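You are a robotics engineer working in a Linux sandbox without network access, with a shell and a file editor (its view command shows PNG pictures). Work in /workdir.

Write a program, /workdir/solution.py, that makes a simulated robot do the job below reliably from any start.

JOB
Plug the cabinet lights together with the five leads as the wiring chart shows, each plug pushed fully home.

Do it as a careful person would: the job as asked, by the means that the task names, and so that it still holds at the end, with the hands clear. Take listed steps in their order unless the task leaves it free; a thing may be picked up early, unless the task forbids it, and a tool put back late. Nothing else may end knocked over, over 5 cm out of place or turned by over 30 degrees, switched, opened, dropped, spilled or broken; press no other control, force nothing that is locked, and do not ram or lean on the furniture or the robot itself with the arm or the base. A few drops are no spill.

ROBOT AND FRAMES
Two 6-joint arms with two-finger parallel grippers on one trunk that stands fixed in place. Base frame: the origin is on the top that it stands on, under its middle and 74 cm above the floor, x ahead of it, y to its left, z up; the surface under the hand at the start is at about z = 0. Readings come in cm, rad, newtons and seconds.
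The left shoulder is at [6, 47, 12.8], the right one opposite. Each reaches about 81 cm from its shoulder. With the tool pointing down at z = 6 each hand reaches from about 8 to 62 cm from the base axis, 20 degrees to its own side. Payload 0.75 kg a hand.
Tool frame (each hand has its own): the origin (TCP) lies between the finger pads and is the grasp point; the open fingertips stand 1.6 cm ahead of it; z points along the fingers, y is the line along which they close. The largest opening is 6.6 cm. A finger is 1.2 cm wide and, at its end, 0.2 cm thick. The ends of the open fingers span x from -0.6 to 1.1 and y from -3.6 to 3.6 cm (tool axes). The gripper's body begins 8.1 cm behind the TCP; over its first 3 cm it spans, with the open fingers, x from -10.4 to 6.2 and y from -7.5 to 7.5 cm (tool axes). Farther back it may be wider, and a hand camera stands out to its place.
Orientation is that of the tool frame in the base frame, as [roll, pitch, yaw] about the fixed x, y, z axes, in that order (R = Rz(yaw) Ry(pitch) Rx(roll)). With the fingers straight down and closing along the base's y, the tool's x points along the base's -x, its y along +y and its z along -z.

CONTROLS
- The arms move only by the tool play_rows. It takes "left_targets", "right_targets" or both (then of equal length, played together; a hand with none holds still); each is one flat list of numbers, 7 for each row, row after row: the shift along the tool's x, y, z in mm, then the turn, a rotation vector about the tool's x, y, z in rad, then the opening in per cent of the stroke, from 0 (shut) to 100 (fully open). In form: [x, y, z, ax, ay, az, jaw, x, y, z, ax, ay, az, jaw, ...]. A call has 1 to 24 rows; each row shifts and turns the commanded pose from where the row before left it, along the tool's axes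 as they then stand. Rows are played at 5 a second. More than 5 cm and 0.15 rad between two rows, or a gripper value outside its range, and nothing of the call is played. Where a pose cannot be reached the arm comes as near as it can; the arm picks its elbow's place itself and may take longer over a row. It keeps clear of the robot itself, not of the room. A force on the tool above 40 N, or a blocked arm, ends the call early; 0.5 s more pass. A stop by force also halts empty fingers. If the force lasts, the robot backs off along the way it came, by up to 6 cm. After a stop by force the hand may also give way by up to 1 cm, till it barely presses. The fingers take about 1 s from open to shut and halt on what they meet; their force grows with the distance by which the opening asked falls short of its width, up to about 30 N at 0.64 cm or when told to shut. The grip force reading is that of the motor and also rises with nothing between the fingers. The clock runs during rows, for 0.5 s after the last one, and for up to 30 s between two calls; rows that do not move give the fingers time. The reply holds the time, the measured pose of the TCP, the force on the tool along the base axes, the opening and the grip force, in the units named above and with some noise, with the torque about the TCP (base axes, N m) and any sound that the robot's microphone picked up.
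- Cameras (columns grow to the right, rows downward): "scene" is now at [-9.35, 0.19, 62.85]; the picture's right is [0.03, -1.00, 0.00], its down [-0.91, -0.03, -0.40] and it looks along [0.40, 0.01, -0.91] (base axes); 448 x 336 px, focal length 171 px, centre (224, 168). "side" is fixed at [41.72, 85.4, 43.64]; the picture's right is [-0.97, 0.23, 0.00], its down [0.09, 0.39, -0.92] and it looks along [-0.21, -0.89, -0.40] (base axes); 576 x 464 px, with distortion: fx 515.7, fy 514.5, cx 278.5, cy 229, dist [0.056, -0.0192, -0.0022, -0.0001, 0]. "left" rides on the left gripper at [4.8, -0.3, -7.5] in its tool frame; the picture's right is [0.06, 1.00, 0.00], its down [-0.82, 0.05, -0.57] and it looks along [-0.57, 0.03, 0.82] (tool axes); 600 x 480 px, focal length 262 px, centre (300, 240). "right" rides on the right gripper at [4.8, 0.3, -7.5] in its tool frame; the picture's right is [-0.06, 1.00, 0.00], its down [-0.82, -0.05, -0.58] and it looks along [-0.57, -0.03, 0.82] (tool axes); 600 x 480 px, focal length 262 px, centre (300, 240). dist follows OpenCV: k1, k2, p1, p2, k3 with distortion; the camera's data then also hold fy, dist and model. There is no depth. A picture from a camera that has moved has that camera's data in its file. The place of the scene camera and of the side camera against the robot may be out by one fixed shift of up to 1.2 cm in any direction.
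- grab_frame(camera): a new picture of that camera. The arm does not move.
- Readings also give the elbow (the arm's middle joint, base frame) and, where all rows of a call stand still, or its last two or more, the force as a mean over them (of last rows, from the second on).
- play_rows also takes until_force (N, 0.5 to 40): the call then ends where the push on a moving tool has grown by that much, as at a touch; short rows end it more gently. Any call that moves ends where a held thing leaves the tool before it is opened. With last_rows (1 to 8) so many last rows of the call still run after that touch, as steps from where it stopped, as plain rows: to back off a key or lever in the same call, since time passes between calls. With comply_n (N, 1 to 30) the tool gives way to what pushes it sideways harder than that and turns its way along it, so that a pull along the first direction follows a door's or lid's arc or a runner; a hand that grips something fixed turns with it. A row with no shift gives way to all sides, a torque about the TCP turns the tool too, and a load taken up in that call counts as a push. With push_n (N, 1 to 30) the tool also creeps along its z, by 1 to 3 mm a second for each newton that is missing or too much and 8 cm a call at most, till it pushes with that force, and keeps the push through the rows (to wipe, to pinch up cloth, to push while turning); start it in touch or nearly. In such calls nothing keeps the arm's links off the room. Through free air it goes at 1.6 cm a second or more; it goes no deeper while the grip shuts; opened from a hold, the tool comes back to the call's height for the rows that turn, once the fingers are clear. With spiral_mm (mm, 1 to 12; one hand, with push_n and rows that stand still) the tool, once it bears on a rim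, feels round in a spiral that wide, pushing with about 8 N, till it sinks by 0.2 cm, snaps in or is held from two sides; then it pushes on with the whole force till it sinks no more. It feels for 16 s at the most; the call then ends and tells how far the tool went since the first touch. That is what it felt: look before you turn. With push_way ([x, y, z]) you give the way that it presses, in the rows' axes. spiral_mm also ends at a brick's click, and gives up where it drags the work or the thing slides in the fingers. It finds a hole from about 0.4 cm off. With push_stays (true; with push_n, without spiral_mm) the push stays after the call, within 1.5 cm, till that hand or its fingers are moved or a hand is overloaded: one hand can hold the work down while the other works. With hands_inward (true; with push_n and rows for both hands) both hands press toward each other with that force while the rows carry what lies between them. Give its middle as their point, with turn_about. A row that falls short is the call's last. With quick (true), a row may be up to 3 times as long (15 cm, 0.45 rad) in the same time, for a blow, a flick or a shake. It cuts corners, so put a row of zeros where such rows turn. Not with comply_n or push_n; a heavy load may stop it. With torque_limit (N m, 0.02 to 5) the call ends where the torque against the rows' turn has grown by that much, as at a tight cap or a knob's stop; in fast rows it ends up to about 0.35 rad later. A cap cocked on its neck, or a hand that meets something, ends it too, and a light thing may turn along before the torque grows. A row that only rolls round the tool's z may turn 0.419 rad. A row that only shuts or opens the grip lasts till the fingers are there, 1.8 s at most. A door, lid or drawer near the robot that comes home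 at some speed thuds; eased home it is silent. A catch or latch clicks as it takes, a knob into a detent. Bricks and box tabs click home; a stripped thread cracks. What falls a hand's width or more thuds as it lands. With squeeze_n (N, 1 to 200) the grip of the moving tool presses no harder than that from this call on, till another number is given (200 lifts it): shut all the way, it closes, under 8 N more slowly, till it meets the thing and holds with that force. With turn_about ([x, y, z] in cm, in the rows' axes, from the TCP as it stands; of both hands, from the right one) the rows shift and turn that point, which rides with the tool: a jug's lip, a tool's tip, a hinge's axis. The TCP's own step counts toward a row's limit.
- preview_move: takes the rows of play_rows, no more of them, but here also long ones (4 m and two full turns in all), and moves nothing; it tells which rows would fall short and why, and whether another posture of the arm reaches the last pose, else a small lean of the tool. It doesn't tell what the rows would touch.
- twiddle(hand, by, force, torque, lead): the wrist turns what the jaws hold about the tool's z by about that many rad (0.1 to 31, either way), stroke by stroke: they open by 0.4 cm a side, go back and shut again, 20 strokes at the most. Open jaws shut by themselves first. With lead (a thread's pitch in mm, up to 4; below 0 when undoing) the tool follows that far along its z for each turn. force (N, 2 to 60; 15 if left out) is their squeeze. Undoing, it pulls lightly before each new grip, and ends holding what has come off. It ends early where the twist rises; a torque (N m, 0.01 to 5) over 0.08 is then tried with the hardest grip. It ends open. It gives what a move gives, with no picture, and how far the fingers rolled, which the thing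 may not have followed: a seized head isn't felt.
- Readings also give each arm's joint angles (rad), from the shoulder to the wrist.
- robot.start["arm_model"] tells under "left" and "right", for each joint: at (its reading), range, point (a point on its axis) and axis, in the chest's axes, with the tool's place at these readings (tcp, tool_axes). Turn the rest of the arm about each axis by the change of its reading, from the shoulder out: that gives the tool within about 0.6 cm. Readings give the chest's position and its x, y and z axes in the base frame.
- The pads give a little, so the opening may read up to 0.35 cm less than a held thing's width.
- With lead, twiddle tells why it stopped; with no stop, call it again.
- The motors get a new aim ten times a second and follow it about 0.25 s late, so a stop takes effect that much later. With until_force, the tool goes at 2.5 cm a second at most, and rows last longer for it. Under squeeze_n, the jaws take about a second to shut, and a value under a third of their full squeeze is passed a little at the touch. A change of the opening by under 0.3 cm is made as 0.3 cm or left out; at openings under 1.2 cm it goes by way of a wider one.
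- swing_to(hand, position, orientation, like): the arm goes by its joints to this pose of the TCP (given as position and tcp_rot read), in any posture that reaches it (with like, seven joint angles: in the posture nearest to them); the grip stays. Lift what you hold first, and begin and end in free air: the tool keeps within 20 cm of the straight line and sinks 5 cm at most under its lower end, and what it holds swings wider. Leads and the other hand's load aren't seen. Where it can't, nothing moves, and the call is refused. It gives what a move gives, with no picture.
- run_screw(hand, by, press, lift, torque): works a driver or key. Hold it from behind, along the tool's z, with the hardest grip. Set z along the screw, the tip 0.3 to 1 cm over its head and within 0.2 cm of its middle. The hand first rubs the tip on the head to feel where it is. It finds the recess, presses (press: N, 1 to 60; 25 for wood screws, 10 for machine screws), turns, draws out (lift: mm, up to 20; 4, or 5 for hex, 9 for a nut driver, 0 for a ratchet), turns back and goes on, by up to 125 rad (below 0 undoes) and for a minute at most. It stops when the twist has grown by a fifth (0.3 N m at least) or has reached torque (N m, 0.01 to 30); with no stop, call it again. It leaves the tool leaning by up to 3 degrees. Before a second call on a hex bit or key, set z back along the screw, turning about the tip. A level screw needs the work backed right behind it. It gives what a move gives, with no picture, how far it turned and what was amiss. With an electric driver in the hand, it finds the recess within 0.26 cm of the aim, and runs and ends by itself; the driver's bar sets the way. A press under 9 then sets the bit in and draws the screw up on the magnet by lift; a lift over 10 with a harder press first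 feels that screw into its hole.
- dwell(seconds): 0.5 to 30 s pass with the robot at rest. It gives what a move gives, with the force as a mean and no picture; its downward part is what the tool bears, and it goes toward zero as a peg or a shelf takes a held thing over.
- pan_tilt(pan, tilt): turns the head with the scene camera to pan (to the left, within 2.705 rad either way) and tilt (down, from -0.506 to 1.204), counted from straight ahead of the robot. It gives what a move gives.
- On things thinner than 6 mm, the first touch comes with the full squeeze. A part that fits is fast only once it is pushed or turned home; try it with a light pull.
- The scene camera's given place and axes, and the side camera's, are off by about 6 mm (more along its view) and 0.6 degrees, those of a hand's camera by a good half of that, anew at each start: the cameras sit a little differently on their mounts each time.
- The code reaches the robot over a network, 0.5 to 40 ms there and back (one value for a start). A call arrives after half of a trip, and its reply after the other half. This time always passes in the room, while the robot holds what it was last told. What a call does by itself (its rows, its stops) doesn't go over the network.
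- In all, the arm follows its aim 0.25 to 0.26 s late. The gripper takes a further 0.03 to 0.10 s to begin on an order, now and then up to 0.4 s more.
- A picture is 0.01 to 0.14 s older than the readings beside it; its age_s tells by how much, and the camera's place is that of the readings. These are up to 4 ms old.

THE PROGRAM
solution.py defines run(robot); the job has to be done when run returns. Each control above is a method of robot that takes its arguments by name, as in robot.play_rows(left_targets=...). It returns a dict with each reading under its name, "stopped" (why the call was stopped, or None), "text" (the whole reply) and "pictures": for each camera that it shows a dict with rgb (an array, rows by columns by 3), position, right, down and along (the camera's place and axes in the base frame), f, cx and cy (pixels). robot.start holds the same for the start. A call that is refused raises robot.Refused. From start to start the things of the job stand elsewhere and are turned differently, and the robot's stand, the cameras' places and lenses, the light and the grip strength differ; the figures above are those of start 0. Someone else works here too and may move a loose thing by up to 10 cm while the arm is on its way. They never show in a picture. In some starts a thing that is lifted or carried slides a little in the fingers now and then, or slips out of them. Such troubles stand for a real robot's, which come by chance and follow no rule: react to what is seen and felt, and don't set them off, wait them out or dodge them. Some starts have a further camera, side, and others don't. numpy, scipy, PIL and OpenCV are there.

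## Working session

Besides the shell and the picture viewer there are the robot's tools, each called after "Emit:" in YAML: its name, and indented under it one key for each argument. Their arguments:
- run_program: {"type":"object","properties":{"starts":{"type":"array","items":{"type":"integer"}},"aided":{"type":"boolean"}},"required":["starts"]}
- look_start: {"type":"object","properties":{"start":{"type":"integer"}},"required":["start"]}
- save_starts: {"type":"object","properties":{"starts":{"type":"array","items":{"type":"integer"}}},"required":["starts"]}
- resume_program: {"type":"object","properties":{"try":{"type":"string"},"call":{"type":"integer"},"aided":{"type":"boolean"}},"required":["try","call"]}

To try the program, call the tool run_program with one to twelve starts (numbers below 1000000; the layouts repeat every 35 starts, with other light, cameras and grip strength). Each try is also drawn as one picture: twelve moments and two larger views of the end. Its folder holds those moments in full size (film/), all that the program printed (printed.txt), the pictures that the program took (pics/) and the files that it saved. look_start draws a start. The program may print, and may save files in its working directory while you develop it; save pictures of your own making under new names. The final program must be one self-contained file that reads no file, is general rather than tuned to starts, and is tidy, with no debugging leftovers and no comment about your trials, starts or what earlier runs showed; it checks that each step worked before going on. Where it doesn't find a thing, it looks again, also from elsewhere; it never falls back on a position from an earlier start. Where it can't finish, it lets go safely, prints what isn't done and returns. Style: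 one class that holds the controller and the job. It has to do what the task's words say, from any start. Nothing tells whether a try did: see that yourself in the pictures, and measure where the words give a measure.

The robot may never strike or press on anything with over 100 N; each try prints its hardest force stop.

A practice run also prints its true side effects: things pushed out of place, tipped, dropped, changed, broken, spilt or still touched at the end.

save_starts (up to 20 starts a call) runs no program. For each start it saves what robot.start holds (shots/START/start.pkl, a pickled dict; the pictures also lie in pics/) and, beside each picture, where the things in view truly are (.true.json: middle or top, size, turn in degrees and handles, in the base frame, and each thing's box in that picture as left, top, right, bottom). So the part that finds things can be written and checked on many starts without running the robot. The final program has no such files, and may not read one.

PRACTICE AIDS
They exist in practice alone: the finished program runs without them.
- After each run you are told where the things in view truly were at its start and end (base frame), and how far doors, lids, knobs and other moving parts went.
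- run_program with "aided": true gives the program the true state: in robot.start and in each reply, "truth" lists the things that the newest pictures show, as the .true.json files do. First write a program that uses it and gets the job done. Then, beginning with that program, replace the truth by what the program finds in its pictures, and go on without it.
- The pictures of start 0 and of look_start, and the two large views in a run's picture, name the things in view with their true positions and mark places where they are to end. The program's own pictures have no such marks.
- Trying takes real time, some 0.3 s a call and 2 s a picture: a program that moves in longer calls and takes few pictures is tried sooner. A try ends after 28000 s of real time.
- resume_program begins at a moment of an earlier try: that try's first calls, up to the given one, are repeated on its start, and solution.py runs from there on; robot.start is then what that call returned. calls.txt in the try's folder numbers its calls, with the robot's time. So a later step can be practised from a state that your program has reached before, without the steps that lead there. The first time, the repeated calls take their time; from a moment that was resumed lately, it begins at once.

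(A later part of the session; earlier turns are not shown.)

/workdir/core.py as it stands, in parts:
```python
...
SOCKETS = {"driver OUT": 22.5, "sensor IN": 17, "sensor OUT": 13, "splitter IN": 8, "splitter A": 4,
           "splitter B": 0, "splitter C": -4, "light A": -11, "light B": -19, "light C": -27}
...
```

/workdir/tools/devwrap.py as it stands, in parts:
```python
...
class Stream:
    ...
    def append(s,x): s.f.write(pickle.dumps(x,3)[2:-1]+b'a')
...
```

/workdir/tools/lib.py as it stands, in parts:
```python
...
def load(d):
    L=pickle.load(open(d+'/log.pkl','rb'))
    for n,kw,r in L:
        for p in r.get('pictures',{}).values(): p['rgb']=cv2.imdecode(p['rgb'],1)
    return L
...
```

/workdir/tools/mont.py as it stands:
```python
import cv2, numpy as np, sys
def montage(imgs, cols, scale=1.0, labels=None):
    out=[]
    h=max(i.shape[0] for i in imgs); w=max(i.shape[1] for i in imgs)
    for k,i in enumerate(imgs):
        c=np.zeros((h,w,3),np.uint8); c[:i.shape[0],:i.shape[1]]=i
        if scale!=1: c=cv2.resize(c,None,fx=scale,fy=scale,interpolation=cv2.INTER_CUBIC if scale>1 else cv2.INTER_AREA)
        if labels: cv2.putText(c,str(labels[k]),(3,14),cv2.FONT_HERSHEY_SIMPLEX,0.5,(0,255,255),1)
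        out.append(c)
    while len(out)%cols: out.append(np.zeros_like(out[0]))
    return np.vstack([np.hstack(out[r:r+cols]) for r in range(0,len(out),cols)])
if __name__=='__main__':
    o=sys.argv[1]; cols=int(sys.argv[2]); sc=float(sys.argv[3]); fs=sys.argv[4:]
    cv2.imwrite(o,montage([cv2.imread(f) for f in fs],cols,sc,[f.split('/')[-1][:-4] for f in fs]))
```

Emit:
run_program:
  starts: [16,17,19,20,21,22,23,24,25,26]
  aided: true

```text
start 16: the program ran to its end; ended at 1072 s after 929 calls; force stops 0; side effects: none; picture: runs/022_start16/film.png
truly, at the start (base frame, cm): red lead middle [19.4, 21.9, 0.3]; red plug middle [15.7, 34.4, 0.6], turned -62.0 degrees; red plug middle [23.2, 9.3, 0.6], turned -71.0 degrees; yellow lead middle [17.7, -20.0, 0.3]; yellow plug middle [15.8, -7.1, 0.6], turned -74.0 degrees; yellow plug middle [19.8, -32.9, 0.6], turned -81.0 degrees; white lead middle [12.1, -13.8, 0.3]; white plug middle [18.4, 5.3, 0.7], turned -108.0 degrees; white plug middle [5.8, -32.8, 0.6], turned -124.0 degrees; white lead middle [14.3, 8.4, 0.2]; white plug middle [9.2, 27.8, 0.6], turned -71.0 degrees; white plug middle [19.5, -11.0, 0.6], turned -93.0 degrees; white lead middle [29.2, 1.6, 0.2]; white plug middle [30.2, 21.6, 0.6], turned -90.0 degrees; white plug middle [28.2, -18.5, 0.6], turned -96.0 degrees; wiring chart middle [60.9, -12.2, 13.3], turned -92.0 degrees
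truly, at the end (base frame, cm): red lead middle [27.9, 15.7, 1.6]; red plug middle [33.7, 18.0, 3.5], turned 179.0 degrees; red plug middle [33.7, 12.5, 3.4], turned -163.0 degrees; yellow lead middle [27.7, 8.0, 2.1]; yellow plug middle [33.7, 3.5, 3.4], turned 131.0 degrees; yellow plug middle [33.7, 8.5, 3.4], turned -30.0 degrees; white lead middle [23.8, -14.4, 2.0]; white plug middle [33.7, -23.5, 3.4], turned 69.0 degrees; white plug middle [33.7, -4.5, 3.4], turned -93.0 degrees; white lead middle [23.7, -8.7, 1.6]; white plug middle [33.7, -15.5, 3.4], turned 24.0 degrees; white plug middle [33.6, -0.5, 3.4], turned -60.0 degrees; white lead middle [24.7, -20.0, 1.8]; white plug middle [33.7, -8.5, 3.4], turned 158.0 degrees; white plug middle [33.7, -31.5, 3.4], turned -57.0 degrees
plugged 10 calls 929
cpu 199 rss 386

start 17: the program ran to its end; ended at 1150 s after 987 calls; force stops 0; side effects: none; picture: runs/022_start17/film.png
truly, at the start (base frame, cm): red lead middle [12.5, 12.3, 0.3]; red plug middle [16.0, 24.9, 0.6], turned -94.0 degrees; red plug middle [8.9, -0.3, 0.6], turned -103.0 degrees; yellow lead middle [26.9, -26.0, 0.3]; yellow plug middle [26.3, -12.9, 0.6], turned -85.0 degrees; yellow plug middle [27.6, -39.1, 0.6], turned -81.0 degrees; white lead middle [18.3, -11.3, 0.2]; white plug middle [17.6, 8.8, 0.6], turned -83.0 degrees; white plug middle [19.1, -31.4, 0.6], turned -92.0 degrees; white lead middle [31.4, 26.2, 0.2]; white plug middle [34.9, 45.9, 0.6], turned -100.0 degrees; white plug middle [27.8, 6.4, 0.6], turned 142.0 degrees; white lead middle [28.7, -0.4, 0.3]; white plug middle [28.2, 19.7, 0.7], turned -85.0 degrees; white plug middle [28.0, -20.4, 0.6], turned -76.0 degrees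; wiring chart middle [60.9, 0.4, 13.3], turned -89.0 degrees
truly, at the end (base frame, cm): red lead middle [26.6, 20.0, 1.9]; red plug middle [33.6, 23.0, 3.4], turned -162.0 degrees; red plug middle [33.7, 17.5, 3.4], turned 74.0 degrees; yellow lead middle [27.5, 12.8, 2.2]; yellow plug middle [33.7, 8.5, 3.4], turned -92.0 degrees; yellow plug middle [33.7, 13.5, 3.4], turned 8.0 degrees; white lead middle [24.1, -9.5, 1.6]; white plug middle [33.7, -18.5, 3.4], turned -131.0 degrees; white plug middle [33.7, 0.5, 3.4], turned 43.0 degrees; white lead middle [23.6, -2.7, 1.6]; white plug middle [33.6, 4.5, 3.4], turned -154.0 degrees; white plug middle [33.6, -10.5, 3.5], turned 22.0 degrees; white lead middle [24.7, -15.0, 1.6]; white plug middle [33.7, -3.5, 3.5], turned -165.0 degrees; white plug middle [33.6, -26.5, 3.4], turned -3.0 degrees; thirty-two amp breaker middle [20.5, -74.7, 3.9], turned -90.0 degrees
plugged 10 calls 987
cpu 182 rss 384

start 19: the program ran to its end; ended at 1092 s after 928 calls; force stops 0; side effects: none; picture: runs/022_start19/film.png
truly, at the start (base frame, cm): red lead middle [13.2, 20.0, 0.3]; red plug middle [9.9, 32.7, 0.6], turned -64.0 degrees; red plug middle [16.6, 7.4, 0.6], turned -73.0 degrees; yellow lead middle [12.8, -13.0, 0.3]; yellow plug middle [17.9, -1.0, 0.6], turned -105.0 degrees; yellow plug middle [7.7, -25.1, 0.6], turned -113.0 degrees; white lead middle [16.2, -14.3, 0.2]; white plug middle [20.3, 5.4, 0.6], turned -95.0 degrees; white plug middle [12.0, -33.9, 0.6], turned -106.0 degrees; white lead middle [24.2, 11.5, 0.2]; white plug middle [25.0, 31.6, 0.6], turned -89.0 degrees; white plug middle [23.4, -8.5, 0.6], turned -97.0 degrees; white lead middle [28.3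, 8.1, 0.2]; white plug middle [29.4, 28.1, 0.6], turned -90.0 degrees; white plug middle [27.3, -12.0, 0.6], turned -96.0 degrees; wiring chart middle [57.2, 4.3, 13.3], turned -97.0 degrees
truly, at the end (base frame, cm): red lead middle [26.7, 19.7, 1.8]; red plug middle [33.7, 17.5, 3.4], turned -80.0 degrees; red plug middle [33.7, 23.0, 3.4], turned -178.0 degrees; yellow lead middle [27.6, 12.5, 2.2]; yellow plug middle [33.7, 8.5, 3.4], turned 53.0 degrees; yellow plug middle [33.7, 13.5, 3.4], turned 17.0 degrees; white lead middle [23.6, -3.0, 1.7]; white plug middle [33.7, 4.5, 3.4], turned 92.0 degrees; white plug middle [33.7, -10.5, 3.4], turned -78.0 degrees; white lead middle [24.3, -8.0, 1.5]; white plug middle [33.7, -18.5, 3.4], turned 142.0 degrees; white plug middle [33.7, 0.5, 3.4], turned -55.0 degrees; white lead middle [25.1, -13.3, 2.4]; white plug middle [33.7, -26.5, 3.4], turned 29.0 degrees; white plug middle [33.6, -3.5, 3.5], turned -6.0 degrees; thirty-two amp breaker middle [20.5, -74.7, 3.9], turned -90.0 degrees
plugged 10 calls 928
cpu 192 rss 376

start 20: the program ran to its end; ended at 1295 s after 1135 calls; force stops 0; side effects: none; picture: runs/022_start20/film.png
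truly, at the start (base frame, cm): red lead middle [15.2, 24.3, 0.4]; red plug middle [21.0, 36.1, 0.6], turned -114.0 degrees; red plug middle [9.9, 12.4, 0.6], turned -117.0 degrees; yellow lead middle [30.0, -18.9, 0.3]; yellow plug middle [27.9, -6.0, 0.6], turned -72.0 degrees; yellow plug middle [32.4, -31.7, 0.6], turned -77.0 degrees; white lead middle [17.9, -4.7, 0.2]; white plug middle [22.8, 14.8, 0.6], turned -99.0 degrees; white plug middle [13.0, -24.2, 0.6], turned -108.0 degrees; white lead middle [15.3, 17.8, 0.2]; white plug middle [16.1, 37.7, 0.6], turned -87.0 degrees; white plug middle [15.1, -2.3, 0.6], turned -97.0 degrees; white lead middle [31.3, 1.9, 0.2]; white plug middle [31.5, 21.9, 0.6], turned -88.0 degrees; white plug middle [33.0, -18.1, 0.6], turned -80.0 degrees; wiring chart middle [59.2, -4.7, 13.3], turned -83.0 degrees
truly, at the end (base frame, cm): red lead middle [26.6, 25.1, 1.9]; red plug middle [33.7, 22.5, 3.4], turned 155.0 degrees; red plug middle [33.7, 28.0, 3.4], turned -41.0 degrees; yellow lead middle [26.6, 16.5, 1.8]; yellow plug middle [33.7, 13.5, 3.4], turned 7.0 degrees; yellow plug middle [33.6, 18.5, 3.4], turned -7.0 degrees; white lead middle [24.7, -10.1, 1.4]; white plug middle [33.7, -21.5, 3.4], turned -13.0 degrees; white plug middle [33.7, 1.5, 3.4], turned 166.0 degrees; white lead middle [24.1, -4.6, 1.5]; white plug middle [33.7, 5.5, 3.4], turned 91.0 degrees; white plug middle [33.7, -13.5, 3.4], turned -25.0 degrees; white lead middle [31.6, 5.8, 3.5]; white plug middle [33.7, 9.5, 3.4], turned 75.0 degrees; white plug middle [33.6, -5.5, 3.5], turned -10.0 degrees; thirty-two amp breaker middle [20.5, -69.7, 3.9], turned -90.0 degrees
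plugged 10 calls 1135
cpu 209 rss 375

start 21: the program ran to its end; ended at 1530 s after 1280 calls; force stops 0; side effects: none; picture: runs/022_start21/film.png
truly, at the start (base frame, cm): red lead middle [14.4, 22.9, 0.3]; red plug middle [19.3, 35.0, 0.6], turned -128.0 degrees; red plug middle [9.5, 10.8, 0.6], turned -95.0 degrees; yellow lead middle [29.2, -19.3, 0.3]; yellow plug middle [26.1, -6.6, 0.6], turned -70.0 degrees; yellow plug middle [32.8, -31.9, 0.6], turned -78.0 degrees; white lead middle [21.0, -18.9, 0.2]; white plug middle [19.7, 1.1, 0.6], turned -81.0 degrees; white plug middle [22.3, -39.0, 0.6], turned -90.0 degrees; white lead middle [14.3, 8.2, 0.3]; white plug middle [9.9, 27.7, 0.6], turned -71.0 degrees; white plug middle [16.0, -11.7, 0.6], turned -61.0 degrees; white lead middle [27.6, -4.4, 0.2]; white plug middle [23.6, 15.2, 0.6], turned -75.0 degrees; white plug middle [31.6, -24.1, 0.6], turned -80.0 degrees; wiring chart middle [61.1, 1.8, 13.3], turned -95.0 degrees
truly, at the end (base frame, cm): red lead middle [26.6, 20.1, 1.9]; red plug middle [33.7, 17.5, 3.5], turned 174.0 degrees; red plug middle [33.7, 23.0, 3.4], turned -41.0 degrees; yellow lead middle [27.9, 12.4, 1.8]; yellow plug middle [33.7, 8.5, 3.4], turned -15.0 degrees; yellow plug middle [33.6, 13.5, 3.5], turned -4.0 degrees; white lead middle [24.1, -9.1, 1.4]; white plug middle [33.7, 0.5, 3.4], turned -30.0 degrees; white plug middle [33.7, -18.5, 3.4], turned 148.0 degrees; white lead middle [24.0, -4.1, 1.7]; white plug middle [33.6, -10.5, 3.3], turned 9.0 degrees; white plug middle [33.7, 4.5, 3.4], turned 83.0 degrees; white lead middle [24.8, -15.0, 1.6]; white plug middle [33.7, -26.5, 3.4], turned 88.0 degrees; white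 plug middle [33.7, -3.5, 3.4], turned -102.0 degrees; thirty-two amp breaker middle [20.5, -74.7, 3.9], turned -90.0 degrees
plugged 10 calls 1280
cpu 260 rss 373

start 22: the program ran to its end; ended at 1167 s after 985 calls; force stops 0; side effects: none; picture: runs/022_start22/film.png
truly, at the start (base frame, cm): red lead middle [16.8, 25.3, 0.3]; red plug middle [17.1, 38.4, 0.6], turned -80.0 degrees; red plug middle [16.6, 12.3, 0.6], turned -88.0 degrees; yellow lead middle [30.1, -23.8, 0.3]; yellow plug middle [27.8, -10.9, 0.6], turned -73.0 degrees; yellow plug middle [32.5, -36.7, 0.6], turned -79.0 degrees; white lead middle [15.6, -13.1, 0.2]; white plug middle [13.6, 6.9, 0.6], turned -79.0 degrees; white plug middle [17.5, -33.1, 0.6], turned -88.0 degrees; white lead middle [27.8, 26.9, 0.2]; white plug middle [31.1, 46.7, 0.6], turned -96.0 degrees; white plug middle [24.6, 7.1, 0.6], turned -104.0 degrees; white lead middle [30.3, -0.7, 0.2]; white plug middle [29.4, 19.3, 0.6], turned -84.0 degrees; white plug middle [31.2, -20.8, 0.6], turned -90.0 degrees; wiring chart middle [59.9, -1.1, 13.3], turned -81.0 degrees
truly, at the end (base frame, cm): red lead middle [26.5, 19.9, 2.2]; red plug middle [33.7, 17.5, 3.4], turned 129.0 degrees; red plug middle [33.7, 23.0, 3.4], turned -9.0 degrees; yellow lead middle [27.7, 10.2, 1.7]; yellow plug middle [33.6, 8.5, 3.4], turned -131.0 degrees; yellow plug middle [33.7, 13.5, 3.4], turned 52.0 degrees; white lead middle [23.6, -2.9, 1.4]; white plug middle [33.7, -10.5, 3.4], turned 88.0 degrees; white plug middle [33.6, 4.5, 3.4], turned -130.0 degrees; white lead middle [24.8, -15.4, 1.7]; white plug middle [33.7, -26.5, 3.4], turned 120.0 degrees; white plug middle [33.7,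 -3.5, 3.4], turned -85.0 degrees; white lead middle [24.1, -9.2, 1.4]; white plug middle [33.6, -18.6, 3.5], turned -179.0 degrees; white plug middle [33.6, 0.4, 3.4], turned -90.0 degrees; thirty-two amp breaker middle [20.5, -74.7, 3.9], turned -90.0 degrees
plugged 10 calls 985
cpu 192 rss 380

start 23: the program ran to its end; ended at 1251 s after 1059 calls; force stops 0; side effects: none; picture: runs/022_start23/film.png
truly, at the start (base frame, cm): red lead middle [15.4, 24.7, 0.3]; red plug middle [17.0, 37.7, 0.6], turned -86.0 degrees; red plug middle [13.9, 11.7, 0.6], turned -94.0 degrees; yellow lead middle [28.4, -25.1, 0.3]; yellow plug middle [26.7, -12.1, 0.6], turned -75.0 degrees; yellow plug middle [30.2, -38.0, 0.6], turned -82.0 degrees; white lead middle [16.5, -12.1, 0.2]; white plug middle [18.1, 7.9, 0.6], turned -89.0 degrees; white plug middle [14.9, -32.1, 0.6], turned -98.0 degrees; white lead middle [24.4, 18.9, 0.2]; white plug middle [23.4, 39.0, 0.6], turned -84.0 degrees; white plug middle [25.3, -1.1, 0.6], turned -92.0 degrees; white lead middle [31.0, -3.3, 0.2]; white plug middle [32.0, 16.8, 0.6], turned -90.0 degrees; white plug middle [30.0, -23.3, 0.6], turned -96.0 degrees; wiring chart middle [57.9, -8.2, 13.3], turned -91.0 degrees
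truly, at the end (base frame, cm): red lead middle [26.5, 19.9, 2.2]; red plug middle [33.7, 17.5, 3.4], turned -158.0 degrees; red plug middle [33.7, 23.0, 3.4], turned 134.0 degrees; yellow lead middle [27.3, 12.6, 2.2]; yellow plug middle [33.7, 8.5, 3.4], turned -81.0 degrees; yellow plug middle [33.6, 13.5, 3.5], turned 17.0 degrees; white lead middle [23.6, -2.9, 1.4]; white plug middle [33.7, -10.5, 3.4], turned 80.0 degrees; white plug middle [33.7, 4.5, 3.4], turned -22.0 degrees; white lead middle [24.1, -9.6, 1.4]; white plug middle [33.6, -18.5, 3.5], turned 177.0 degrees; white plug middle [33.7, 0.5, 3.4], turned -62.0 degrees; white lead middle [24.8, -15.2, 1.8]; white plug middle [33.7, -26.5, 3.4], turned -152.0 degrees; white plug middle [33.7, -3.5, 3.4], turned 13.0 degrees; thirty-two amp breaker middle [20.5, -74.7, 3.9], turned -90.0 degrees
plugged 10 calls 1059
cpu 216 rss 383

start 24: the program ran to its end; ended at 1075 s after 925 calls; force stops 0; side effects: none; picture: runs/022_start24/film.png
truly, at the start (base frame, cm): red lead middle [12.9, 12.6, 0.3]; red plug middle [13.0, 25.7, 0.6], turned -79.0 degrees; red plug middle [12.9, -0.4, 0.6], turned -88.0 degrees; yellow lead middle [24.5, -26.9, 0.6]; yellow plug middle [15.6, -17.7, 0.6], turned -53.0 degrees; yellow plug middle [29.5, -38.6, 0.6], turned -58.0 degrees; white lead middle [26.4, -9.0, 0.2]; white plug middle [27.4, 11.0, 0.6], turned -88.0 degrees; white plug middle [25.4, -29.0, 0.6], turned 135.0 degrees; white lead middle [32.6, 25.3, 0.2]; white plug middle [33.2, 45.3, 0.6], turned -89.0 degrees; white plug middle [31.9, 5.2, 0.6], turned -96.0 degrees; white lead middle [29.9, 4.6, 0.2]; white plug middle [28.9, 24.6, 0.6], turned -84.0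 degrees; white plug middle [30.8, -15.5, 0.6], turned -90.0 degrees; wiring chart middle [59.3, 1.0, 13.3], turned -97.0 degrees
truly, at the end (base frame, cm): red lead middle [26.5, 19.9, 2.4]; red plug middle [33.7, 17.5, 3.4], turned 170.0 degrees; red plug middle [33.7, 23.0, 3.4], turned -139.0 degrees; yellow lead middle [27.9, 11.8, 1.6]; yellow plug middle [33.7, 8.5, 3.4], turned -33.0 degrees; yellow plug middle [33.7, 13.5, 3.4], turned -57.0 degrees; white lead middle [23.4, -3.6, 1.9]; white plug middle [33.6, 4.5, 3.5], turned -133.0 degrees; white plug middle [33.6, -10.5, 3.5], turned 14.0 degrees; white lead middle [24.0, -9.6, 1.4]; white plug middle [33.7, -18.5, 3.4], turned -34.0 degrees; white plug middle [33.6, 0.4, 3.4], turned -87.0 degrees; white lead middle [24.8, -15.1, 1.5]; white plug middle [33.7, -3.5, 3.4], turned 96.0 degrees; white plug middle [33.7, -26.5, 3.4], turned -50.0 degrees; thirty-two amp breaker middle [20.5, -74.7, 3.9], turned -90.0 degrees
plugged 10 calls 925
cpu 172 rss 378

start 25: the program ran to its end; ended at 1146 s after 992 calls; force stops 0; side effects: none; picture: runs/022_start25/film.png
truly, at the start (base frame, cm): red lead middle [13.3, 4.5, 0.4]; red plug middle [20.7, 15.2, 0.7], turned -126.0 degrees; red plug middle [6.0, -6.4, 0.6], turned 111.0 degrees; yellow lead middle [31.5, -25.3, 0.3]; yellow plug middle [32.0, -12.3, 0.6], turned -85.0 degrees; yellow plug middle [31.1, -38.4, 0.6], turned -91.0 degrees; white lead middle [20.3, -26.8, 0.2]; white plug middle [16.0, -7.2, 0.6], turned -73.0 degrees; white plug middle [24.5, -46.4, 0.6], turned -81.0 degrees; white lead middle [17.2, 6.2, 0.2]; white plug middle [15.1, 26.2, 0.6], turned -83.0 degrees; white plug middle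 [19.1, -13.7, 0.6], turned -89.0 degrees; white lead middle [28.0, 5.5, 0.2]; white plug middle [28.5, 25.6, 0.6], turned -88.0 degrees; white plug middle [27.5, -14.5, 0.6], turned -94.0 degrees; wiring chart middle [61.7, -10.6, 13.3], turned -88.0 degrees
truly, at the end (base frame, cm): red lead middle [26.6, 15.4, 2.0]; red plug middle [33.6, 12.5, 3.4], turned -166.0 degrees; red plug middle [33.7, 18.0, 3.4], turned 97.0 degrees; yellow lead middle [27.9, 7.6, 1.9]; yellow plug middle [33.7, 8.5, 3.4], turned -121.0 degrees; yellow plug middle [33.7, 3.5, 3.4], turned 125.0 degrees; white lead middle [23.6, -8.0, 1.6]; white plug middle [33.7, -0.5, 3.4], turned 71.0 degrees; white plug middle [33.7, -15.5, 3.4], turned -47.0 degrees; white lead middle [24.1, -14.6, 1.5]; white plug middle [33.7, -4.5, 3.4], turned 84.0 degrees; white plug middle [33.7, -23.5, 3.4], turned -44.0 degrees; white lead middle [24.8, -20.2, 1.5]; white plug middle [33.7, -8.5, 3.4], turned 74.0 degrees; white plug middle [33.6, -31.5, 3.5], turned -4.0 degrees
plugged 10 calls 992
cpu 209 rss 376

start 26: the program ran to its end; ended at 1272 s after 1079 calls; force stops 0; side effects: none; picture: runs/022_start26/film.png
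truly, at the start (base frame, cm): red lead middle [13.2, 18.4, 0.3]; red plug middle [10.1, 31.1, 0.6], turned -65.0 degrees; red plug middle [16.3, 5.7, 0.6], turned -74.0 degrees; yellow lead middle [26.3, -23.2, 0.3]; yellow plug middle [25.5, -10.2, 0.6], turned -79.0 degrees; yellow plug middle [27.3, -36.3, 0.6], turned -85.0 degrees; white lead middle [20.0, -11.8, 0.2]; white plug middle [23.7, 7.9, 0.6], turned -95.0 degrees; white plug middle [16.3, -31.5, 0.6], turned -104.0 degrees; white lead middle [21.4, 10.3, 0.2]; white plug middle [24.0, 30.2, 0.6], turned -94.0 degrees; white plug middle [18.8, -9.6, 0.6], turned -102.0 degrees; white lead middle [28.5, 11.3, 0.2]; white plug middle [28.0, 31.4, 0.6], turned -86.0 degrees; white plug middle [28.9, -8.8, 0.6], turned -91.0 degrees; wiring chart middle [58.2, 7.4, 13.3], turned -84.0 degrees
truly, at the end (base frame, cm): red lead middle [26.5, 20.0, 2.1]; red plug middle [33.7, 17.5, 3.4], turned -169.0 degrees; red plug middle [33.7, 23.0, 3.4], turned 20.0 degrees; yellow lead middle [27.1, 11.2, 2.0]; yellow plug middle [33.7, 13.5, 3.4], turned 161.0 degrees; yellow plug middle [33.7, 8.5, 3.4], turned -152.0 degrees; white lead middle [23.6, -3.1, 1.4]; white plug middle [33.7, -10.5, 3.4], turned -72.0 degrees; white plug middle [33.6, 4.5, 3.4], turned 11.0 degrees; white lead middle [24.8, -15.8, 2.6]; white plug middle [33.7, -3.5, 3.4], turned -90.0 degrees; white plug middle [33.7, -26.5, 3.4], turned 90.0 degrees; white lead middle [23.9, -9.1, 1.6]; white plug middle [33.6, -18.5, 3.4], turned -148.0 degrees; white plug middle [33.6, 0.4, 3.4], turned -85.0 degrees; thirty-two amp breaker middle [20.5, -74.7, 3.9], turned -90.0 degrees
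plugged 10 calls 1079
cpu 228 rss 372
```

```bash
cd /workdir && ./py tools/rep.py 0 runs/022_start* 2>&1 | head -150; cat tmp/home.py
```

```text
== runs/022_start16
cal 0.12 
c61 [w2 w2 w3 y8 r1] r w (19,-11,285°) >spl A $7 P[ 26 -28] P(18N 0.75) STOP[stopped in row 3 (right ] STOP[stopped in row 3 (right ] 
c319 [w-4 w'-2 y1 r-5] r w (26,-6,45°) >spl C $2 P(12N 0.83) STOP[stopped in row 1 (right ] STOP[stopped in row 1 (right ] 
c568 [w-4 y-1] l y (15,-7,95°) >splIN lean(0, 0, -0.2) $7 P[12 16] STOP[stopped in row 1 (left h] P(20N 0.56) STOP[stopped in row 3 (left h] STOP[stopped in row 3 (left h] 
c658 [w-4 y'-3] l y (11,16,140°) >senUT $2 P(12N 0.83) STOP[stopped in row 1 (left h] 
c747 [w-4] r w (14,6,80°) >lig B $5 P[16  0] P(10N -0.11 MISS c796) P(10N 0.61) 
c850 [w'-3] r w (16,-2,60°) >spl B $2 P(18N 0.82) STOP[stopped in row 3 (right ] STOP[stopped in row 3 (right ] 
c928 [] none plugged 10 
   moves 10 clean 4 time 1072
== runs/022_start17
cal 0.11 
c156 [w-4 w-2 w'-2 y-4 r-5] r w (26,-1,55°) >spl C $2 P(20N 0.91) STOP[stopped in row 3 (right ] STOP[stopped in row 3 (right ] 
c234 [w-4 w-3 y-4 r-5] r w (20,-31,275°) >spl B $7 P[ 18 -24] STOP[stopped in row 1 (right ] P(18N 0.50) STOP[stopped in row 3 (right ] STOP[stopped in row 3 (right ] 
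c404 [w-3 y-4 r-5] l w (35,47,80°) >spl A $17 P[16 -2] P(18N 0.92) STOP[stopped in row 3 (left h] STOP[stopped in row 3 (left h] 
c741 [y-4] r y (27,-12,95°) >SHIFT along 0 turn 0 to [16  2] $15 P[ 14 -22] 
c803 [y-4] l y (16,2,50°) >splIN $4 P[12 20] z0.88 p15 P(22N 0.98) STOP[stopped in row 1 (left h] 
c986 [] none plugged 10 
   moves 11 clean 6 time 1150
== runs/022_start19
cal 0.13 
c61 [w2 w3 w3 y6 r1] r w (28,-12,270°) >spl C $6 P[ 24 -30] P(15N 0.86) STOP[stopped in row 3 (right ] STOP[stopped in row 3 (right ] 
c405 [w-4 w-2 y-2] l y (18,-1,70°) >splIN high $8 P[12 20] P(12N 0.82) STOP[stopped in row 1 (left h] STOP[stopped in row 1 (left h] 
c582 [w-4 w-2] r w (24,-9,265°) >spl B high $9 P[ 20 -26] P(18N 0.92) STOP[stopped in row 3 (right ] STOP[stopped in row 3 (right ] 
c754 [w-4] r w (19,5,65°) >spl A roll $13 P[ 20 -22] P(15N 0.86) STOP[stopped in row 3 (right ] STOP[stopped in row 3 (right ] 
c927 [] none plugged 10 
   moves 10 clean 6 time 1092
== runs/022_start20
cal 0.18 
c228 [w-3 w-3 w-2 r-5] r w (14,-24,255°) >spl C lean(0, 0, 0.2) $9 P[ 18 -24] STOP[stopped in row 1 (right ] P(18N 0.83) STOP[stopped in row 3 (right ] STOP[stopped in row 3 (right ] 
c398 [w-3 w-1 r-5] l w (31,22,90°) >lig A lean(-0.2, 0, 0) roll $18 P[20 22] P(10N 0.45 MISS c447) P(10N 0.48 MISS c461) P(10N 0.46 MISS c475) P(10N 0.48 MISS c489) P(10N 0.47 MISS c503) ASIDE 
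c563 [w-3 w10 r-5] l w (26,28,145°) >spl A lean(0, 0, 0.2) $20 P[18 -8] z0.95 p10 P(12N 0.65) 
c657 [w-3 w'20 r-5] r w (22,-3,215°) >lig A high $9 STOP[stopped in row 2 (right ] P(5N -1.16 MISS c701) P(10N -0.84 MISS c715) P(10N -0.53 MISS c729) P(18N -0.34 MISS c746) STOP[stopped in row 2 (right ] wiggle:1 push_home:1 STOP[stopped in row 3 (right ] STOP[stopped in row 2 (right ] 
c1059 [w'-2] l w (19,2,45°) >spl B $2 P(12N 0.85) STOP[stopped in row 3 (left h] STOP[stopped in row 3 (left h] 
c1134 [] none plugged 10 
   moves 11 clean 6 time 1295
== runs/022_start21
Traceback (most recent call last):
  File "/workdir/tools/rep.py", line 40, in <module>
    for d in sys.argv[2:]: report(d,int(sys.argv[1]))
                           ~~~~~~^^^^^^^^^^^^^^^^^^^^
  File "/workdir/tools/rep.py", line 15, in report
    if m: line+='%s %s (%.0f,%.0f,%.0f°) >%s '%(m.hand[0],m.lead.colour[0],*m.plug.at,np.degrees(m.plug.yaw),(m.socket[:3]+m.socket[-2:]+(' lean%s'%(m.lean,) if any(m.lean) else '')+(' roll' if m.roll else '')+(' high' if m.lowest>.3 else '')) if m.socket else 'SHIFT along %.0f turn %.0f to %s'%(m.along,m.turn,np.int32(m.goal[:2,3])))
                                                                                                                                                                                                                              ^^^^^^^^
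AttributeError: 'types.SimpleNamespace' object has no attribute 'lowest'
from lib import *
from core import *
for d in sys.argv[1:]:
    L=pickle.load(open('runs/'+d+'/log.pkl','rb')); c=0; H=[]; snaps=[]
    for n,kw,r in L[1:]:
        if n=='note':
            if kw['tag']=='ret' and kw['name']=='plug_in' and kw['out']: snaps.append((c,kw['args'][1],how)); how=''
            if kw['tag']=='press': how='%.0fN'%kw['force']
            if kw['tag']=='ret' and kw['name']=='wiggle': how+='w'
            if kw['tag']=='end': rail=kw['rail']
            continue
        c+=1
        P=[t['centre'] for t in r.get('truth',[]) if 'plug' in t['name']]
        if len(P)==10: H.append((c,np.array(P)))
    print(d)
    E=H[-1][1]
    for c,name,how in snaps:
        i=np.abs(E[:,1]-(rail[1,3]+SOCKETS[name])).argmin(); xs=[(k,P[i,0]) for k,P in H if k>=c-3]
        ch=[xs[0]]+[b for a,b in zip(xs,xs[1:]) if a[1]!=b[1]]
        print('  ',name,how,' '.join('%d:%.2f'%(k-c,x) for k,x in ch[:9]))
```

View /workdir/runs/022_start20/film.png

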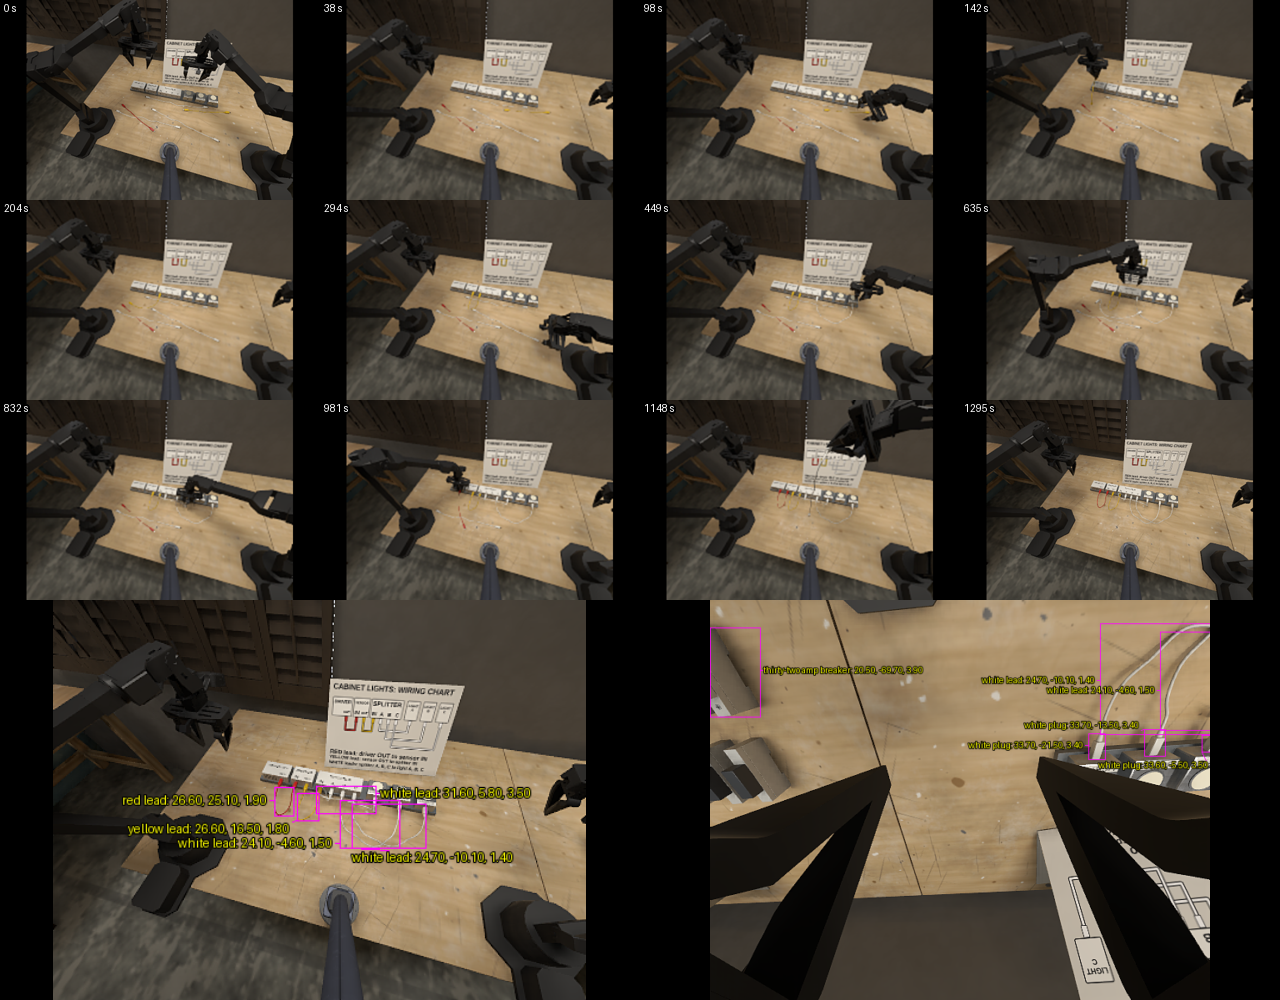

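```bash
cd /workdir && sed -i "s/(' high' if m.lowest>.3 else '')/(' high' if getattr(m,'lowest',0)>.3 else '')+(' FROM '+m.plug.socket if m.plug.socket else '')/" tools/rep.py && ./py tools/rep.py 0 runs/022_start2[1-6] 2>&1 | sed -E 's/STOP\[[^]]*\] /S /g'; cat tools/rep.py
```

```text
== runs/022_start21
cal 0.13 
c236 [w-4 w-3 w-2 y-1] l y (27,-7,105°) >splIN lean(0, 0, -0.2) high $10 P[12 20] 
c264 [w-4 w-2 w-2 y-2] l y (27,-6,105°) >splIN lean(0, 0, -0.2) high $17 P[12 20] P(12N 0.83) S S 
c439 [w-4 w-3 w-2] r w (20,1,95°) >spl B $5 P[ 18 -24] P(15N 0.77) S S 
c611 [w-4 w-3] r w (32,-24,285°) >spl C lean(0.2, 0, 0) $9 P[ 24 -30] S P(20N 0.50) S S 
c782 [w-2] r w (17,-12,275°) >spl A roll $14 P[ 18 -22] S P(18N 0.39 MISS c838) push_home:0 ASIDE 
c877 [w'3] r w (18,-20,300°) >SHIFT along 0 turn 0 to [ 12 -14] $12 
c944 [w'6] r w (15,-12,100°) >SHIFT along 0 turn 0 to [ 14 -16] $16 CLASP-FAIL(c961) 
c990 [w'-0] r w (15,-12,100°) >SHIFT along 4 turn 0 to [ 14 -12] $19 
c1044 [w'-1] r w (13,-10,155°) >SHIFT along 0 turn 0 to [ 12 -14] $18 CLASP-FAIL(c1060) 
c1089 [w'-1] l w (34,5,0°) >spl A FROM splitter A UNPLUG $19 P[16 -2] pull_out:1 S P(22N 0.98 MISS c1142) S wiggle:1 push_home:1 S S 
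c1190 [w'20] r w (15,-3,250°) >lig A lean(0, 0, -0.2) $9 z1.40 p34 P(18N 0.67) 
c1279 [] none plugged 10 
   moves 16 clean 5 time 1530
== runs/022_start22
cal 0.13 
c61 [w2 w3 w3 y1 r1] r w (31,-21,275°) >spl B $7 P[ 24 -26] P(15N 0.93) S S 
c228 [w-4 w-3 y-4 r-5] r w (24,7,260°) >spl C lean(0, 0, 0.2) $8 P[ 26 -30] S P(20N 0.58) S S 
c565 [w-4 y-3] r y (28,-11,100°) >SHIFT along 0 turn 0 to [20  2] $16 P[ 12 -22] 
c627 [w-3 y-5] l y (20,2,50°) >splIN $5 P[12 20] z0.95 p13 P(22N 0.82) S 
c805 [w-4] r w (18,-33,275°) >spl A lean(0, -0.25, 0) $13 P[ 18 -22] S P(18N 0.39 MISS c856) S S wiggle:1 push_home:1 S S 
c984 [] none plugged 10 
   moves 11 clean 6 time 1167
== runs/022_start23
cal 0.15 
c61 [w2 w3 w3 y1 r1] r w (25,-1,275°) >spl B $7 P[ 20 -26] S P(18N 0.57) S S 
c232 [w-4 w-3 y-5 r-5] r w (30,-24,270°) >spl C $6 P[ 24 -30] S CARRY-FAIL(c252) 
c442 [w-4 w-3 y-4] r w (32,-24,280°) >spl C lean(0.2, 0, 0) $10 P[ 24 -30] P(20N 0.97) S S 
c535 [w-4 w'-2 y-2] r w (28,-30,305°) >lig C high $4 z0.93 p-6 P(10N 0.20 MISS c569) P(10N 0.11 MISS c583) P(20N 1.03) 
c641 [w-4 y-4] r y (27,-13,95°) >SHIFT along 0 turn 0 to [24  2] $16 P[ 20 -24] 
c703 [w-4 y-5] l y (24,2,70°) >splIN $4 P[12 20] z1.00 p16 S P(22N 0.67 MISS c755) S wiggle:1 push_home:1 S 
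c894 [w-4] r w (15,-32,265°) >spl A lean(0, -0.25, 0) $13 P[ 18 -22] P(12N 1.01) S S 
c1058 [] none plugged 10 
   moves 12 clean 5 time 1251
== runs/022_start24
cal 0.17 
c158 [w-3 w'-2 w-1 y-1 r-5] r w (22,1,70°) >spl C $2 P(18N 0.87) S S 
c238 [w-2 w-1 y-3 r-5] r w (32,5,270°) >spl B lean(0.2, 0, 0) $11 P[ 18 -26] S P(18N 0.76) S S 
c579 [w-3 y-4] r w (27,11,90°) >spl A lean(0, -0.25, 0) $14 P[ 18 -26] P(12N 0.89) S S 
c748 [y11] l y (19,-3,100°) >splIN lean(0, 0, -0.2) high $13 P[12 20] P(12N 0.99) S 
c924 [] none plugged 10 
   moves 10 clean 6 time 1076
== runs/022_start25
cal 0.16 
c153 [w-3 w-3 w'-1 y-3 r-5] r w (28,-4,50°) >spl C $2 P(18N 0.85) S S 
c400 [w-4 w-3 y-3] r y (31,-39,270°) >SHIFT along 0 turn 0 to [26  0] $16 P[ 12 -20] 
c463 [w-3 w-3 y-2] l y (27,0,35°) >splIN $7 P[12 16] z1.13 p25 S P(20N 0.51) S S 
c551 [w-3 w-3 y'-4] l y (11,14,140°) >senUT $2 S P(22N 0.62) S S 
c738 [w-3 w'-3] r w (17,2,70°) >spl B $2 P(20N 0.92) S S 
c817 [w-4] r w (16,-7,105°) >spl A $6 P[ 18 -26] S P(20N 0.45) S S 
c991 [] none plugged 10 
   moves 11 clean 5 time 1146
== runs/022_start26
cal 0.14 
c61 [w3 w3 w3 y2 r1] r w (29,-9,270°) >spl B $7 P[ 22 -26] S P(18N 0.45) S S 
c403 [w-3 w3 y-3] r w (20,-10,260°) >lig C high $10 P[16 -2] z1.52 p-9 P(25N 1.16 MISS c457) push_home:0 ASIDE 
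c495 [w-3 w3 y-3] l y (26,-10,95°) >SHIFT along 0 turn 3 to [14 12] $17 P[26 34] 
c560 [w-3 w3 y-2] l y (27,34,70°) >splIN $4 P[12 20] P(22N 0.78) S S 
c740 [w-3 w-3] r w (17,-32,260°) >spl A lean(0, -0.25, 0) $13 P[ 26 -22] P(18N 0.90) S S 
c903 [w-3] r w (17,1,90°) >spl C $8 P[ 24 -30] P(18N 0.76) S S 
c997 [w'-2] r w (24,-26,275°) >lig C $4 z0.93 p-6 P(18N 0.87) 
c1078 [] none plugged 10 
   moves 12 clean 5 time 1272
from lib import *
import core,os
from core import *
def raw(d): return pickle.load(open(d+'/log.pkl','rb'))
def report(d,verbose=0):
    L=raw(d); line=''; pr=[]; print('==',d); out=[]; T=0
    for n,kw,r in L:
        T=r.get('time',T)
        if n=='note':
            t=kw['tag']
            if t=='plan':
                m=kw['move']
                if line: out.append(line)
                line='c%d [%s] '%(kw['call'],' '.join('%s%s%s%.0f%s'%(l.colour[0],"'"*sum(bool(e.socket) for e in l.ends),'' if l.ends[1].score else '?',l.doubt,'/%.0f'%l.margin if l.margin<8 else '') for l in kw['leads'] if not CabinetWiring.finished(l.ends)))
                if m: line+='%s %s (%.0f,%.0f,%.0f°) >%s '%(m.hand[0],m.lead.colour[0],*m.plug.at,np.degrees(m.plug.yaw),(m.socket[:3]+m.socket[-2:]+(' lean%s'%(m.lean,) if any(m.lean) else '')+(' roll' if m.roll else '')+(' high' if getattr(m,'lowest',0)>.3 else '')+(' FROM '+m.plug.socket if m.plug.socket else '')) if m.socket else 'SHIFT along %.0f turn %.0f to %s'%(m.along,m.turn,np.int32(m.goal[:2,3])))
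                if m: line+='%s$%.0f '%('UNPLUG ' if m.plug.socket else '',m.cost)+('' if m.landing is None else 'P%s '%np.int32(m.landing))
                else: line+='none plugged %d '%len(kw['plugged'])
            elif t=='press': pr.append(kw)
            elif t=='held': line+='w%.2f '%W[m.hand] if W[m.hand]>1.12 or W[m.hand]<1.05 else ''
            elif t=='aim' and verbose>1: line+='hole%s '%(None if kw['hole'] is None else kw['hole'][1:])
            elif t=='ret':
                nm,o=kw['name'],kw['out']
                if nm=='calibrate': line+='cal %.2f '%o
                elif nm=='inspect': line+='insp None ' if o is None else ('z%.2f p%.0f '%(o[2],np.degrees(o[4])) if o[2]>.75 or o[4] or verbose>1 else '')
                elif nm=='put_aside': line+='ASIDE '
                elif nm=='press':
                    line+='P(%.0fN %.2f%s) '%(pr[-1]['force'],pr[-1]['depth'],'' if o else ' MISS c%d'%kw['call'])+(' '.join('%.2f'%q['depth'] for q in pr)+' %s '%pr[0]['off'] if verbose>1 else ''); pr=[]
                elif nm in('wiggle','push_home','pull_out'): line+='%s:%d '%(nm,o)
                elif nm in('clasp','carry','find_rail','lay_down') and not o: line+=nm.upper()+'-FAIL(c%d) '%kw['call']
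        else:
            if 'left_width' in r: W={h:r[h+'_width'] for h in HANDS}
            if r.get('stopped'): line+='STOP[%s] '%r['stopped'][:24]
            elif 'now the measured' in r.get('text',''): line+='SHORT '
    out.append(line)
    clean=lambda l: 'P(' in l and not any(k in l for k in('MISS','FAIL','STOP','SHORT',' z',' w1.',' w0.','?','UNPLUG'))
    for l in out:
        if verbose or not clean(l): print(l)
    print('   moves',len(out)-2,'clean',sum(map(clean,out)),'time %.0f'%T)
if __name__=='__main__':
    for d in sys.argv[2:]: report(d,int(sys.argv[1]))
```

```bash
cd /workdir && cat > tmp/firm.py <<'E'
from lib import *
from core import *
rows=[]
for d in sys.argv[1:]:
    L=pickle.load(open(d+'/log.pkl','rb')); c=0; H=[]; F=[]
    for n,kw,r in L[1:]:
        if n=='note':
            if kw['tag']=='firm': F.append((c,kw['stage'],kw['name']))
            if kw['tag']=='end': rail=kw['rail']
            continue
        c+=1
        P=[t['centre'] for t in r.get('truth',[]) if 'plug' in t['name']]
        if len(P): H.append((c,np.array(P)))
    out={}
    for c,stage,name in F:
        y=rail[1,3]+SOCKETS[name]
        P=[P for k,P in H if k==c]
        if not P: continue
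        P=P[0]; i=np.linalg.norm(P-[33.7,y,3.4],axis=1).argmin()
        out.setdefault(name,[]).append(P[i,0] if abs(P[i,1]-y)<.5 else np.nan)
    print(d, '|'.join(' '.join('%.2f'%(x-33) for x in v) for v in out.values()))
E
./py tmp/firm.py runs/022_start*
```

```text
runs/022_start16 0.70 0.70 0.60|0.70 0.70 0.70|0.60 0.60 0.70|0.60 0.60 0.70|0.70 0.70 0.70|0.70 0.70 0.70|0.70 0.70 0.70|0.70 0.70 0.70|0.50 0.70 0.70|0.60 0.70 0.70
runs/022_start17 0.60 0.60 0.60|0.70 0.70 0.70|0.70 0.70 0.70|0.60 0.60 0.70|0.60 0.60 0.70|0.60 0.60 0.60|0.60 0.60 0.60|0.50 0.50 0.70|0.70 0.70 0.70|0.70 0.70 0.70
runs/022_start19 0.70 0.70 0.70|0.70 0.70 0.70|0.70 0.70 0.70|0.70 0.70 0.70|0.60 0.70 0.70|0.50 0.60 0.70|0.70 0.70 0.70|0.60 0.60 0.70|0.60 0.60 0.70|0.70 0.70 0.70
runs/022_start20 0.70 0.70 0.70|0.60 0.70 0.70|0.60 0.60 0.70|0.60 0.70 0.70|0.70 0.70 0.70|0.60 0.60 0.60|0.50 0.50 0.70|0.70 0.70 0.70|0.60 0.70 0.70|0.70 0.70 0.70
runs/022_start21 0.60 0.70 0.70|0.70 0.70 0.70|0.70 0.70 0.70|0.60 0.60 0.60|0.70 0.70 0.70|0.70 0.70 0.70|0.70 0.70 0.70|0.70 0.70 0.70|0.60 0.70 0.70|0.60 0.60 0.60
runs/022_start22 0.70 0.70 0.70|0.50 0.70 0.70|0.60 0.60 0.70|0.70 0.70 0.70|0.70 0.70 0.70|0.60 0.60 0.70|0.60 0.60 0.60|0.70 0.70 0.70|0.50 0.60 0.60|0.60 0.70 0.70
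runs/022_start23 0.70 0.70 0.70|0.60 0.60 0.70|0.60 0.60 0.70|0.60 0.60 0.70|0.70 0.70 0.70|0.60 0.60 0.70|0.60 0.70 0.70|0.50 0.50 0.60|0.70 0.70 0.70|0.60 0.60 0.70
runs/022_start24 0.70 0.70 0.70|0.60 0.60 0.70|0.60 0.60 0.70|0.70 0.70 0.70|0.60 0.70 0.70|0.70 0.70 0.70|0.70 0.70 0.60|0.60 0.70 0.70|0.60 0.60 0.70|0.60 0.60 0.70
runs/022_start25 0.50 0.70 0.70|0.70 0.70 0.70|0.60 0.60 0.60|0.70 0.70 0.70|0.70 0.70 0.70|0.60 0.60 0.70|0.70 0.70 0.70|0.70 0.70 0.70|0.70 0.70 0.70|0.70 0.70 0.70
runs/022_start26 0.70 0.70 0.70|0.60 0.60 0.60|0.60 0.60 0.70|0.60 0.60 0.70|0.70 0.70 0.70|0.60 0.70 0.70|0.70 0.70 0.60|0.70 0.70 0.70|0.70 0.70 0.70|0.60 0.60 0.70
```

```bash
cd /workdir && cat tools/ins.py tools/calls.py; ./py tools/calls.py runs/022_start21 825 850
```

```text
# usage: ins.py RUN:call ... : the hand pictures between that call and the next plan, cropped
from lib import *
from core import *
rows=[]
for arg in sys.argv[1:]:
    d,call=arg.split(':'); call=int(call); L=pickle.load(open('runs/'+d+'/log.pkl','rb')); c=0; ims=[]; st=None
    for n,kw,r in L[1:]:
        if n!='note': c+=1
        if 'left_position' in r: st=r
        if c>call and n=='note' and kw['tag']=='plan': break
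        if c>=call and n=='grab_frame' and st[kw['camera']+'_position'][2]<15:
            im=cv2.imdecode(r['pictures'][kw['camera']]['rgb'],1)[130:400,180:420]; im=np.uint8(255*(im/255)**.7).copy(); cv2.putText(im,'%s %d'%(d[-2:],c),(2,12),0,.45,(0,255,255)); ims.append(im)
    ims=ims[2:10]; rows.append(np.hstack(ims+[0*ims[0]]*(8-len(ims))))
save('a',np.vstack(rows))
from lib import *
from core import *
# usage: calls.py RUN first last : one line a call
d=sys.argv[1]; a,b=int(sys.argv[2]),int(sys.argv[3])
L=pickle.load(open(d+'/log.pkl','rb')); s=CabinetWiring(Fake(L)); c=0
s.arms=[kw for n,kw,r in L if n=='note' and kw['tag']=='end'][0]['arms']
np.set_printoptions(formatter={'float':lambda x:'%.2f'%x})
for n,kw,r in L[1:]:
    if n=='note':
        if a<=c<=b and kw['tag']=='ret': print('   ret',kw['name'],kw['out'] if np.ndim(kw['out'])<2 else s.stance(DOWN@kw['out']))
        continue
    c+=1
    if 'left_position' in r: s.state=r
    if not a<=c<=b: continue
    if n=='grab_frame': print(c,'look',kw['camera']); continue
    h=kw.get('hand') or ('left' if 'left_targets' in kw else 'right'); st=s.stance(s.tool(h)@DOWN)
    extra=[l for l in r['text'].split('\n') if not l.startswith(('left','right','time','chest','head'))]
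    print(c,h[0],'n%d'%(len(kw.get(h+'_targets',[]))//7),st[:3],np.int32(np.degrees(st[3:])),'w%.2f'%r[h+'_width'],'F',np.int32(r[h+'_contact_force']),'q2 %.2f'%r[h+'_joint angles'][3],' '.join(extra)[:330])
825 r n1 [32.40 4.50 4.49] [11  0  0] w1.08 F [-4 -6  0] q2 1.04 stops so far: 7
826 r n1 [32.88 4.49 4.44] [11  0  0] w1.08 F [-5 -8  0] q2 1.01 stops so far: 7
827 r n1 [33.10 4.48 4.45] [11  0  0] w1.08 F [-4 -9  0] q2 1.00 stops so far: 7
828 r n1 [33.33 4.56 4.43] [11  0  0] w1.08 F [-4 -8  0] q2 0.99 stops so far: 7
829 r n1 [33.36 4.54 4.46] [11  0  0] w1.08 F [-6 -7  3] q2 0.99 stops so far: 7
830 r n1 [33.51 4.52 4.47] [11  0  0] w1.08 F [ -7 -10   0] q2 0.99 stops so far: 7
831 r n1 [33.60 4.53 4.48] [11  0  0] w1.08 F [-12  -9   0] q2 0.98 stops so far: 7
832 r n1 [33.65 4.55 4.48] [11  0  0] w1.08 F [-14  -7  -1] q2 0.98 stops so far: 7
833 r n1 [33.71 4.57 4.48] [11  0  0] w1.08 F [-15  -5   0] q2 0.98 stops so far: 7
834 r n1 [33.76 4.58 4.48] [11  0  0] w1.08 F [-14   0   0] q2 0.98 stops so far: 7
835 r n1 [33.80 4.57 4.49] [11  0  0] w1.08 F [-14   0   2] q2 0.98 stops so far: 7
836 r n1 [33.82 4.59 4.50] [11  0  0] w1.08 F [-23  -5  -1] q2 0.97 stops so far: 7
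837 r n2 [33.99 4.52 4.44] [11  0  0] w1.08 F [-1 -2 -1] q2 0.98 stops so far: 8 stopped in row 2 (right hand): the arm was blocked; the commanded pose is now the measured one
838 r n2 [33.98 4.52 4.44] [11  0  0] w1.08 F [  0  -1 -10] q2 0.98 stops so far: 8
   ret press False
839 look right
840 r n4 [33.97 4.49 4.41] [12 -1  0] w1.08 F [15 19 -9] q2 1.01 stops so far: 8
841 r n2 [33.97 4.51 4.43] [12 -1  0] w1.08 F [  0   0 -10] q2 1.01 stops so far: 8
842 r n2 [33.87 4.57 4.65] [12 -1  0] w2.19 F [ 0  1 -2] q2 1.00 stops so far: 8
843 r n1 [33.87 4.75 5.56] [12  0  0] w2.19 F [-2 -4 -1] q2 0.98 stops so far: 8
844 r n1 [33.90 4.87 5.65] [12  0  0] w2.22 F [-2 -3  5] q2 0.94 stops so far: 8
845 r n1 [33.88 4.82 5.52] [12  0  0] w2.22 F [ 0  0 13] q2 0.95 stops so far: 8
846 r n2 [33.94 4.78 5.56] [12  0  0] w0.00 F [-5 -8  9] q2 0.96 stops so far: 8
   ret push_home False
   ret plug_in False
847 r n3 [32.26 5.13 6.72] [13  0  1] w0.00 F [5 8 0] q2 1.02 stops so far: 8
848 r n2 [32.13 5.13 6.71] [13  0  0] w2.19 F [5 9 0] q2 1.03 stops so far: 8
849 r n5 [32.07 4.83 10.18] [15 -1  1] w2.19 F [ 1  3 -2] q2 1.01 stops so far: 8
   ret put_aside None
   ret connect False
850 r n3 [32.08 4.96 12.90] [15 -1  1] w2.19 F [ 0  0 -3] q2 0.95 stops so far: 8
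```

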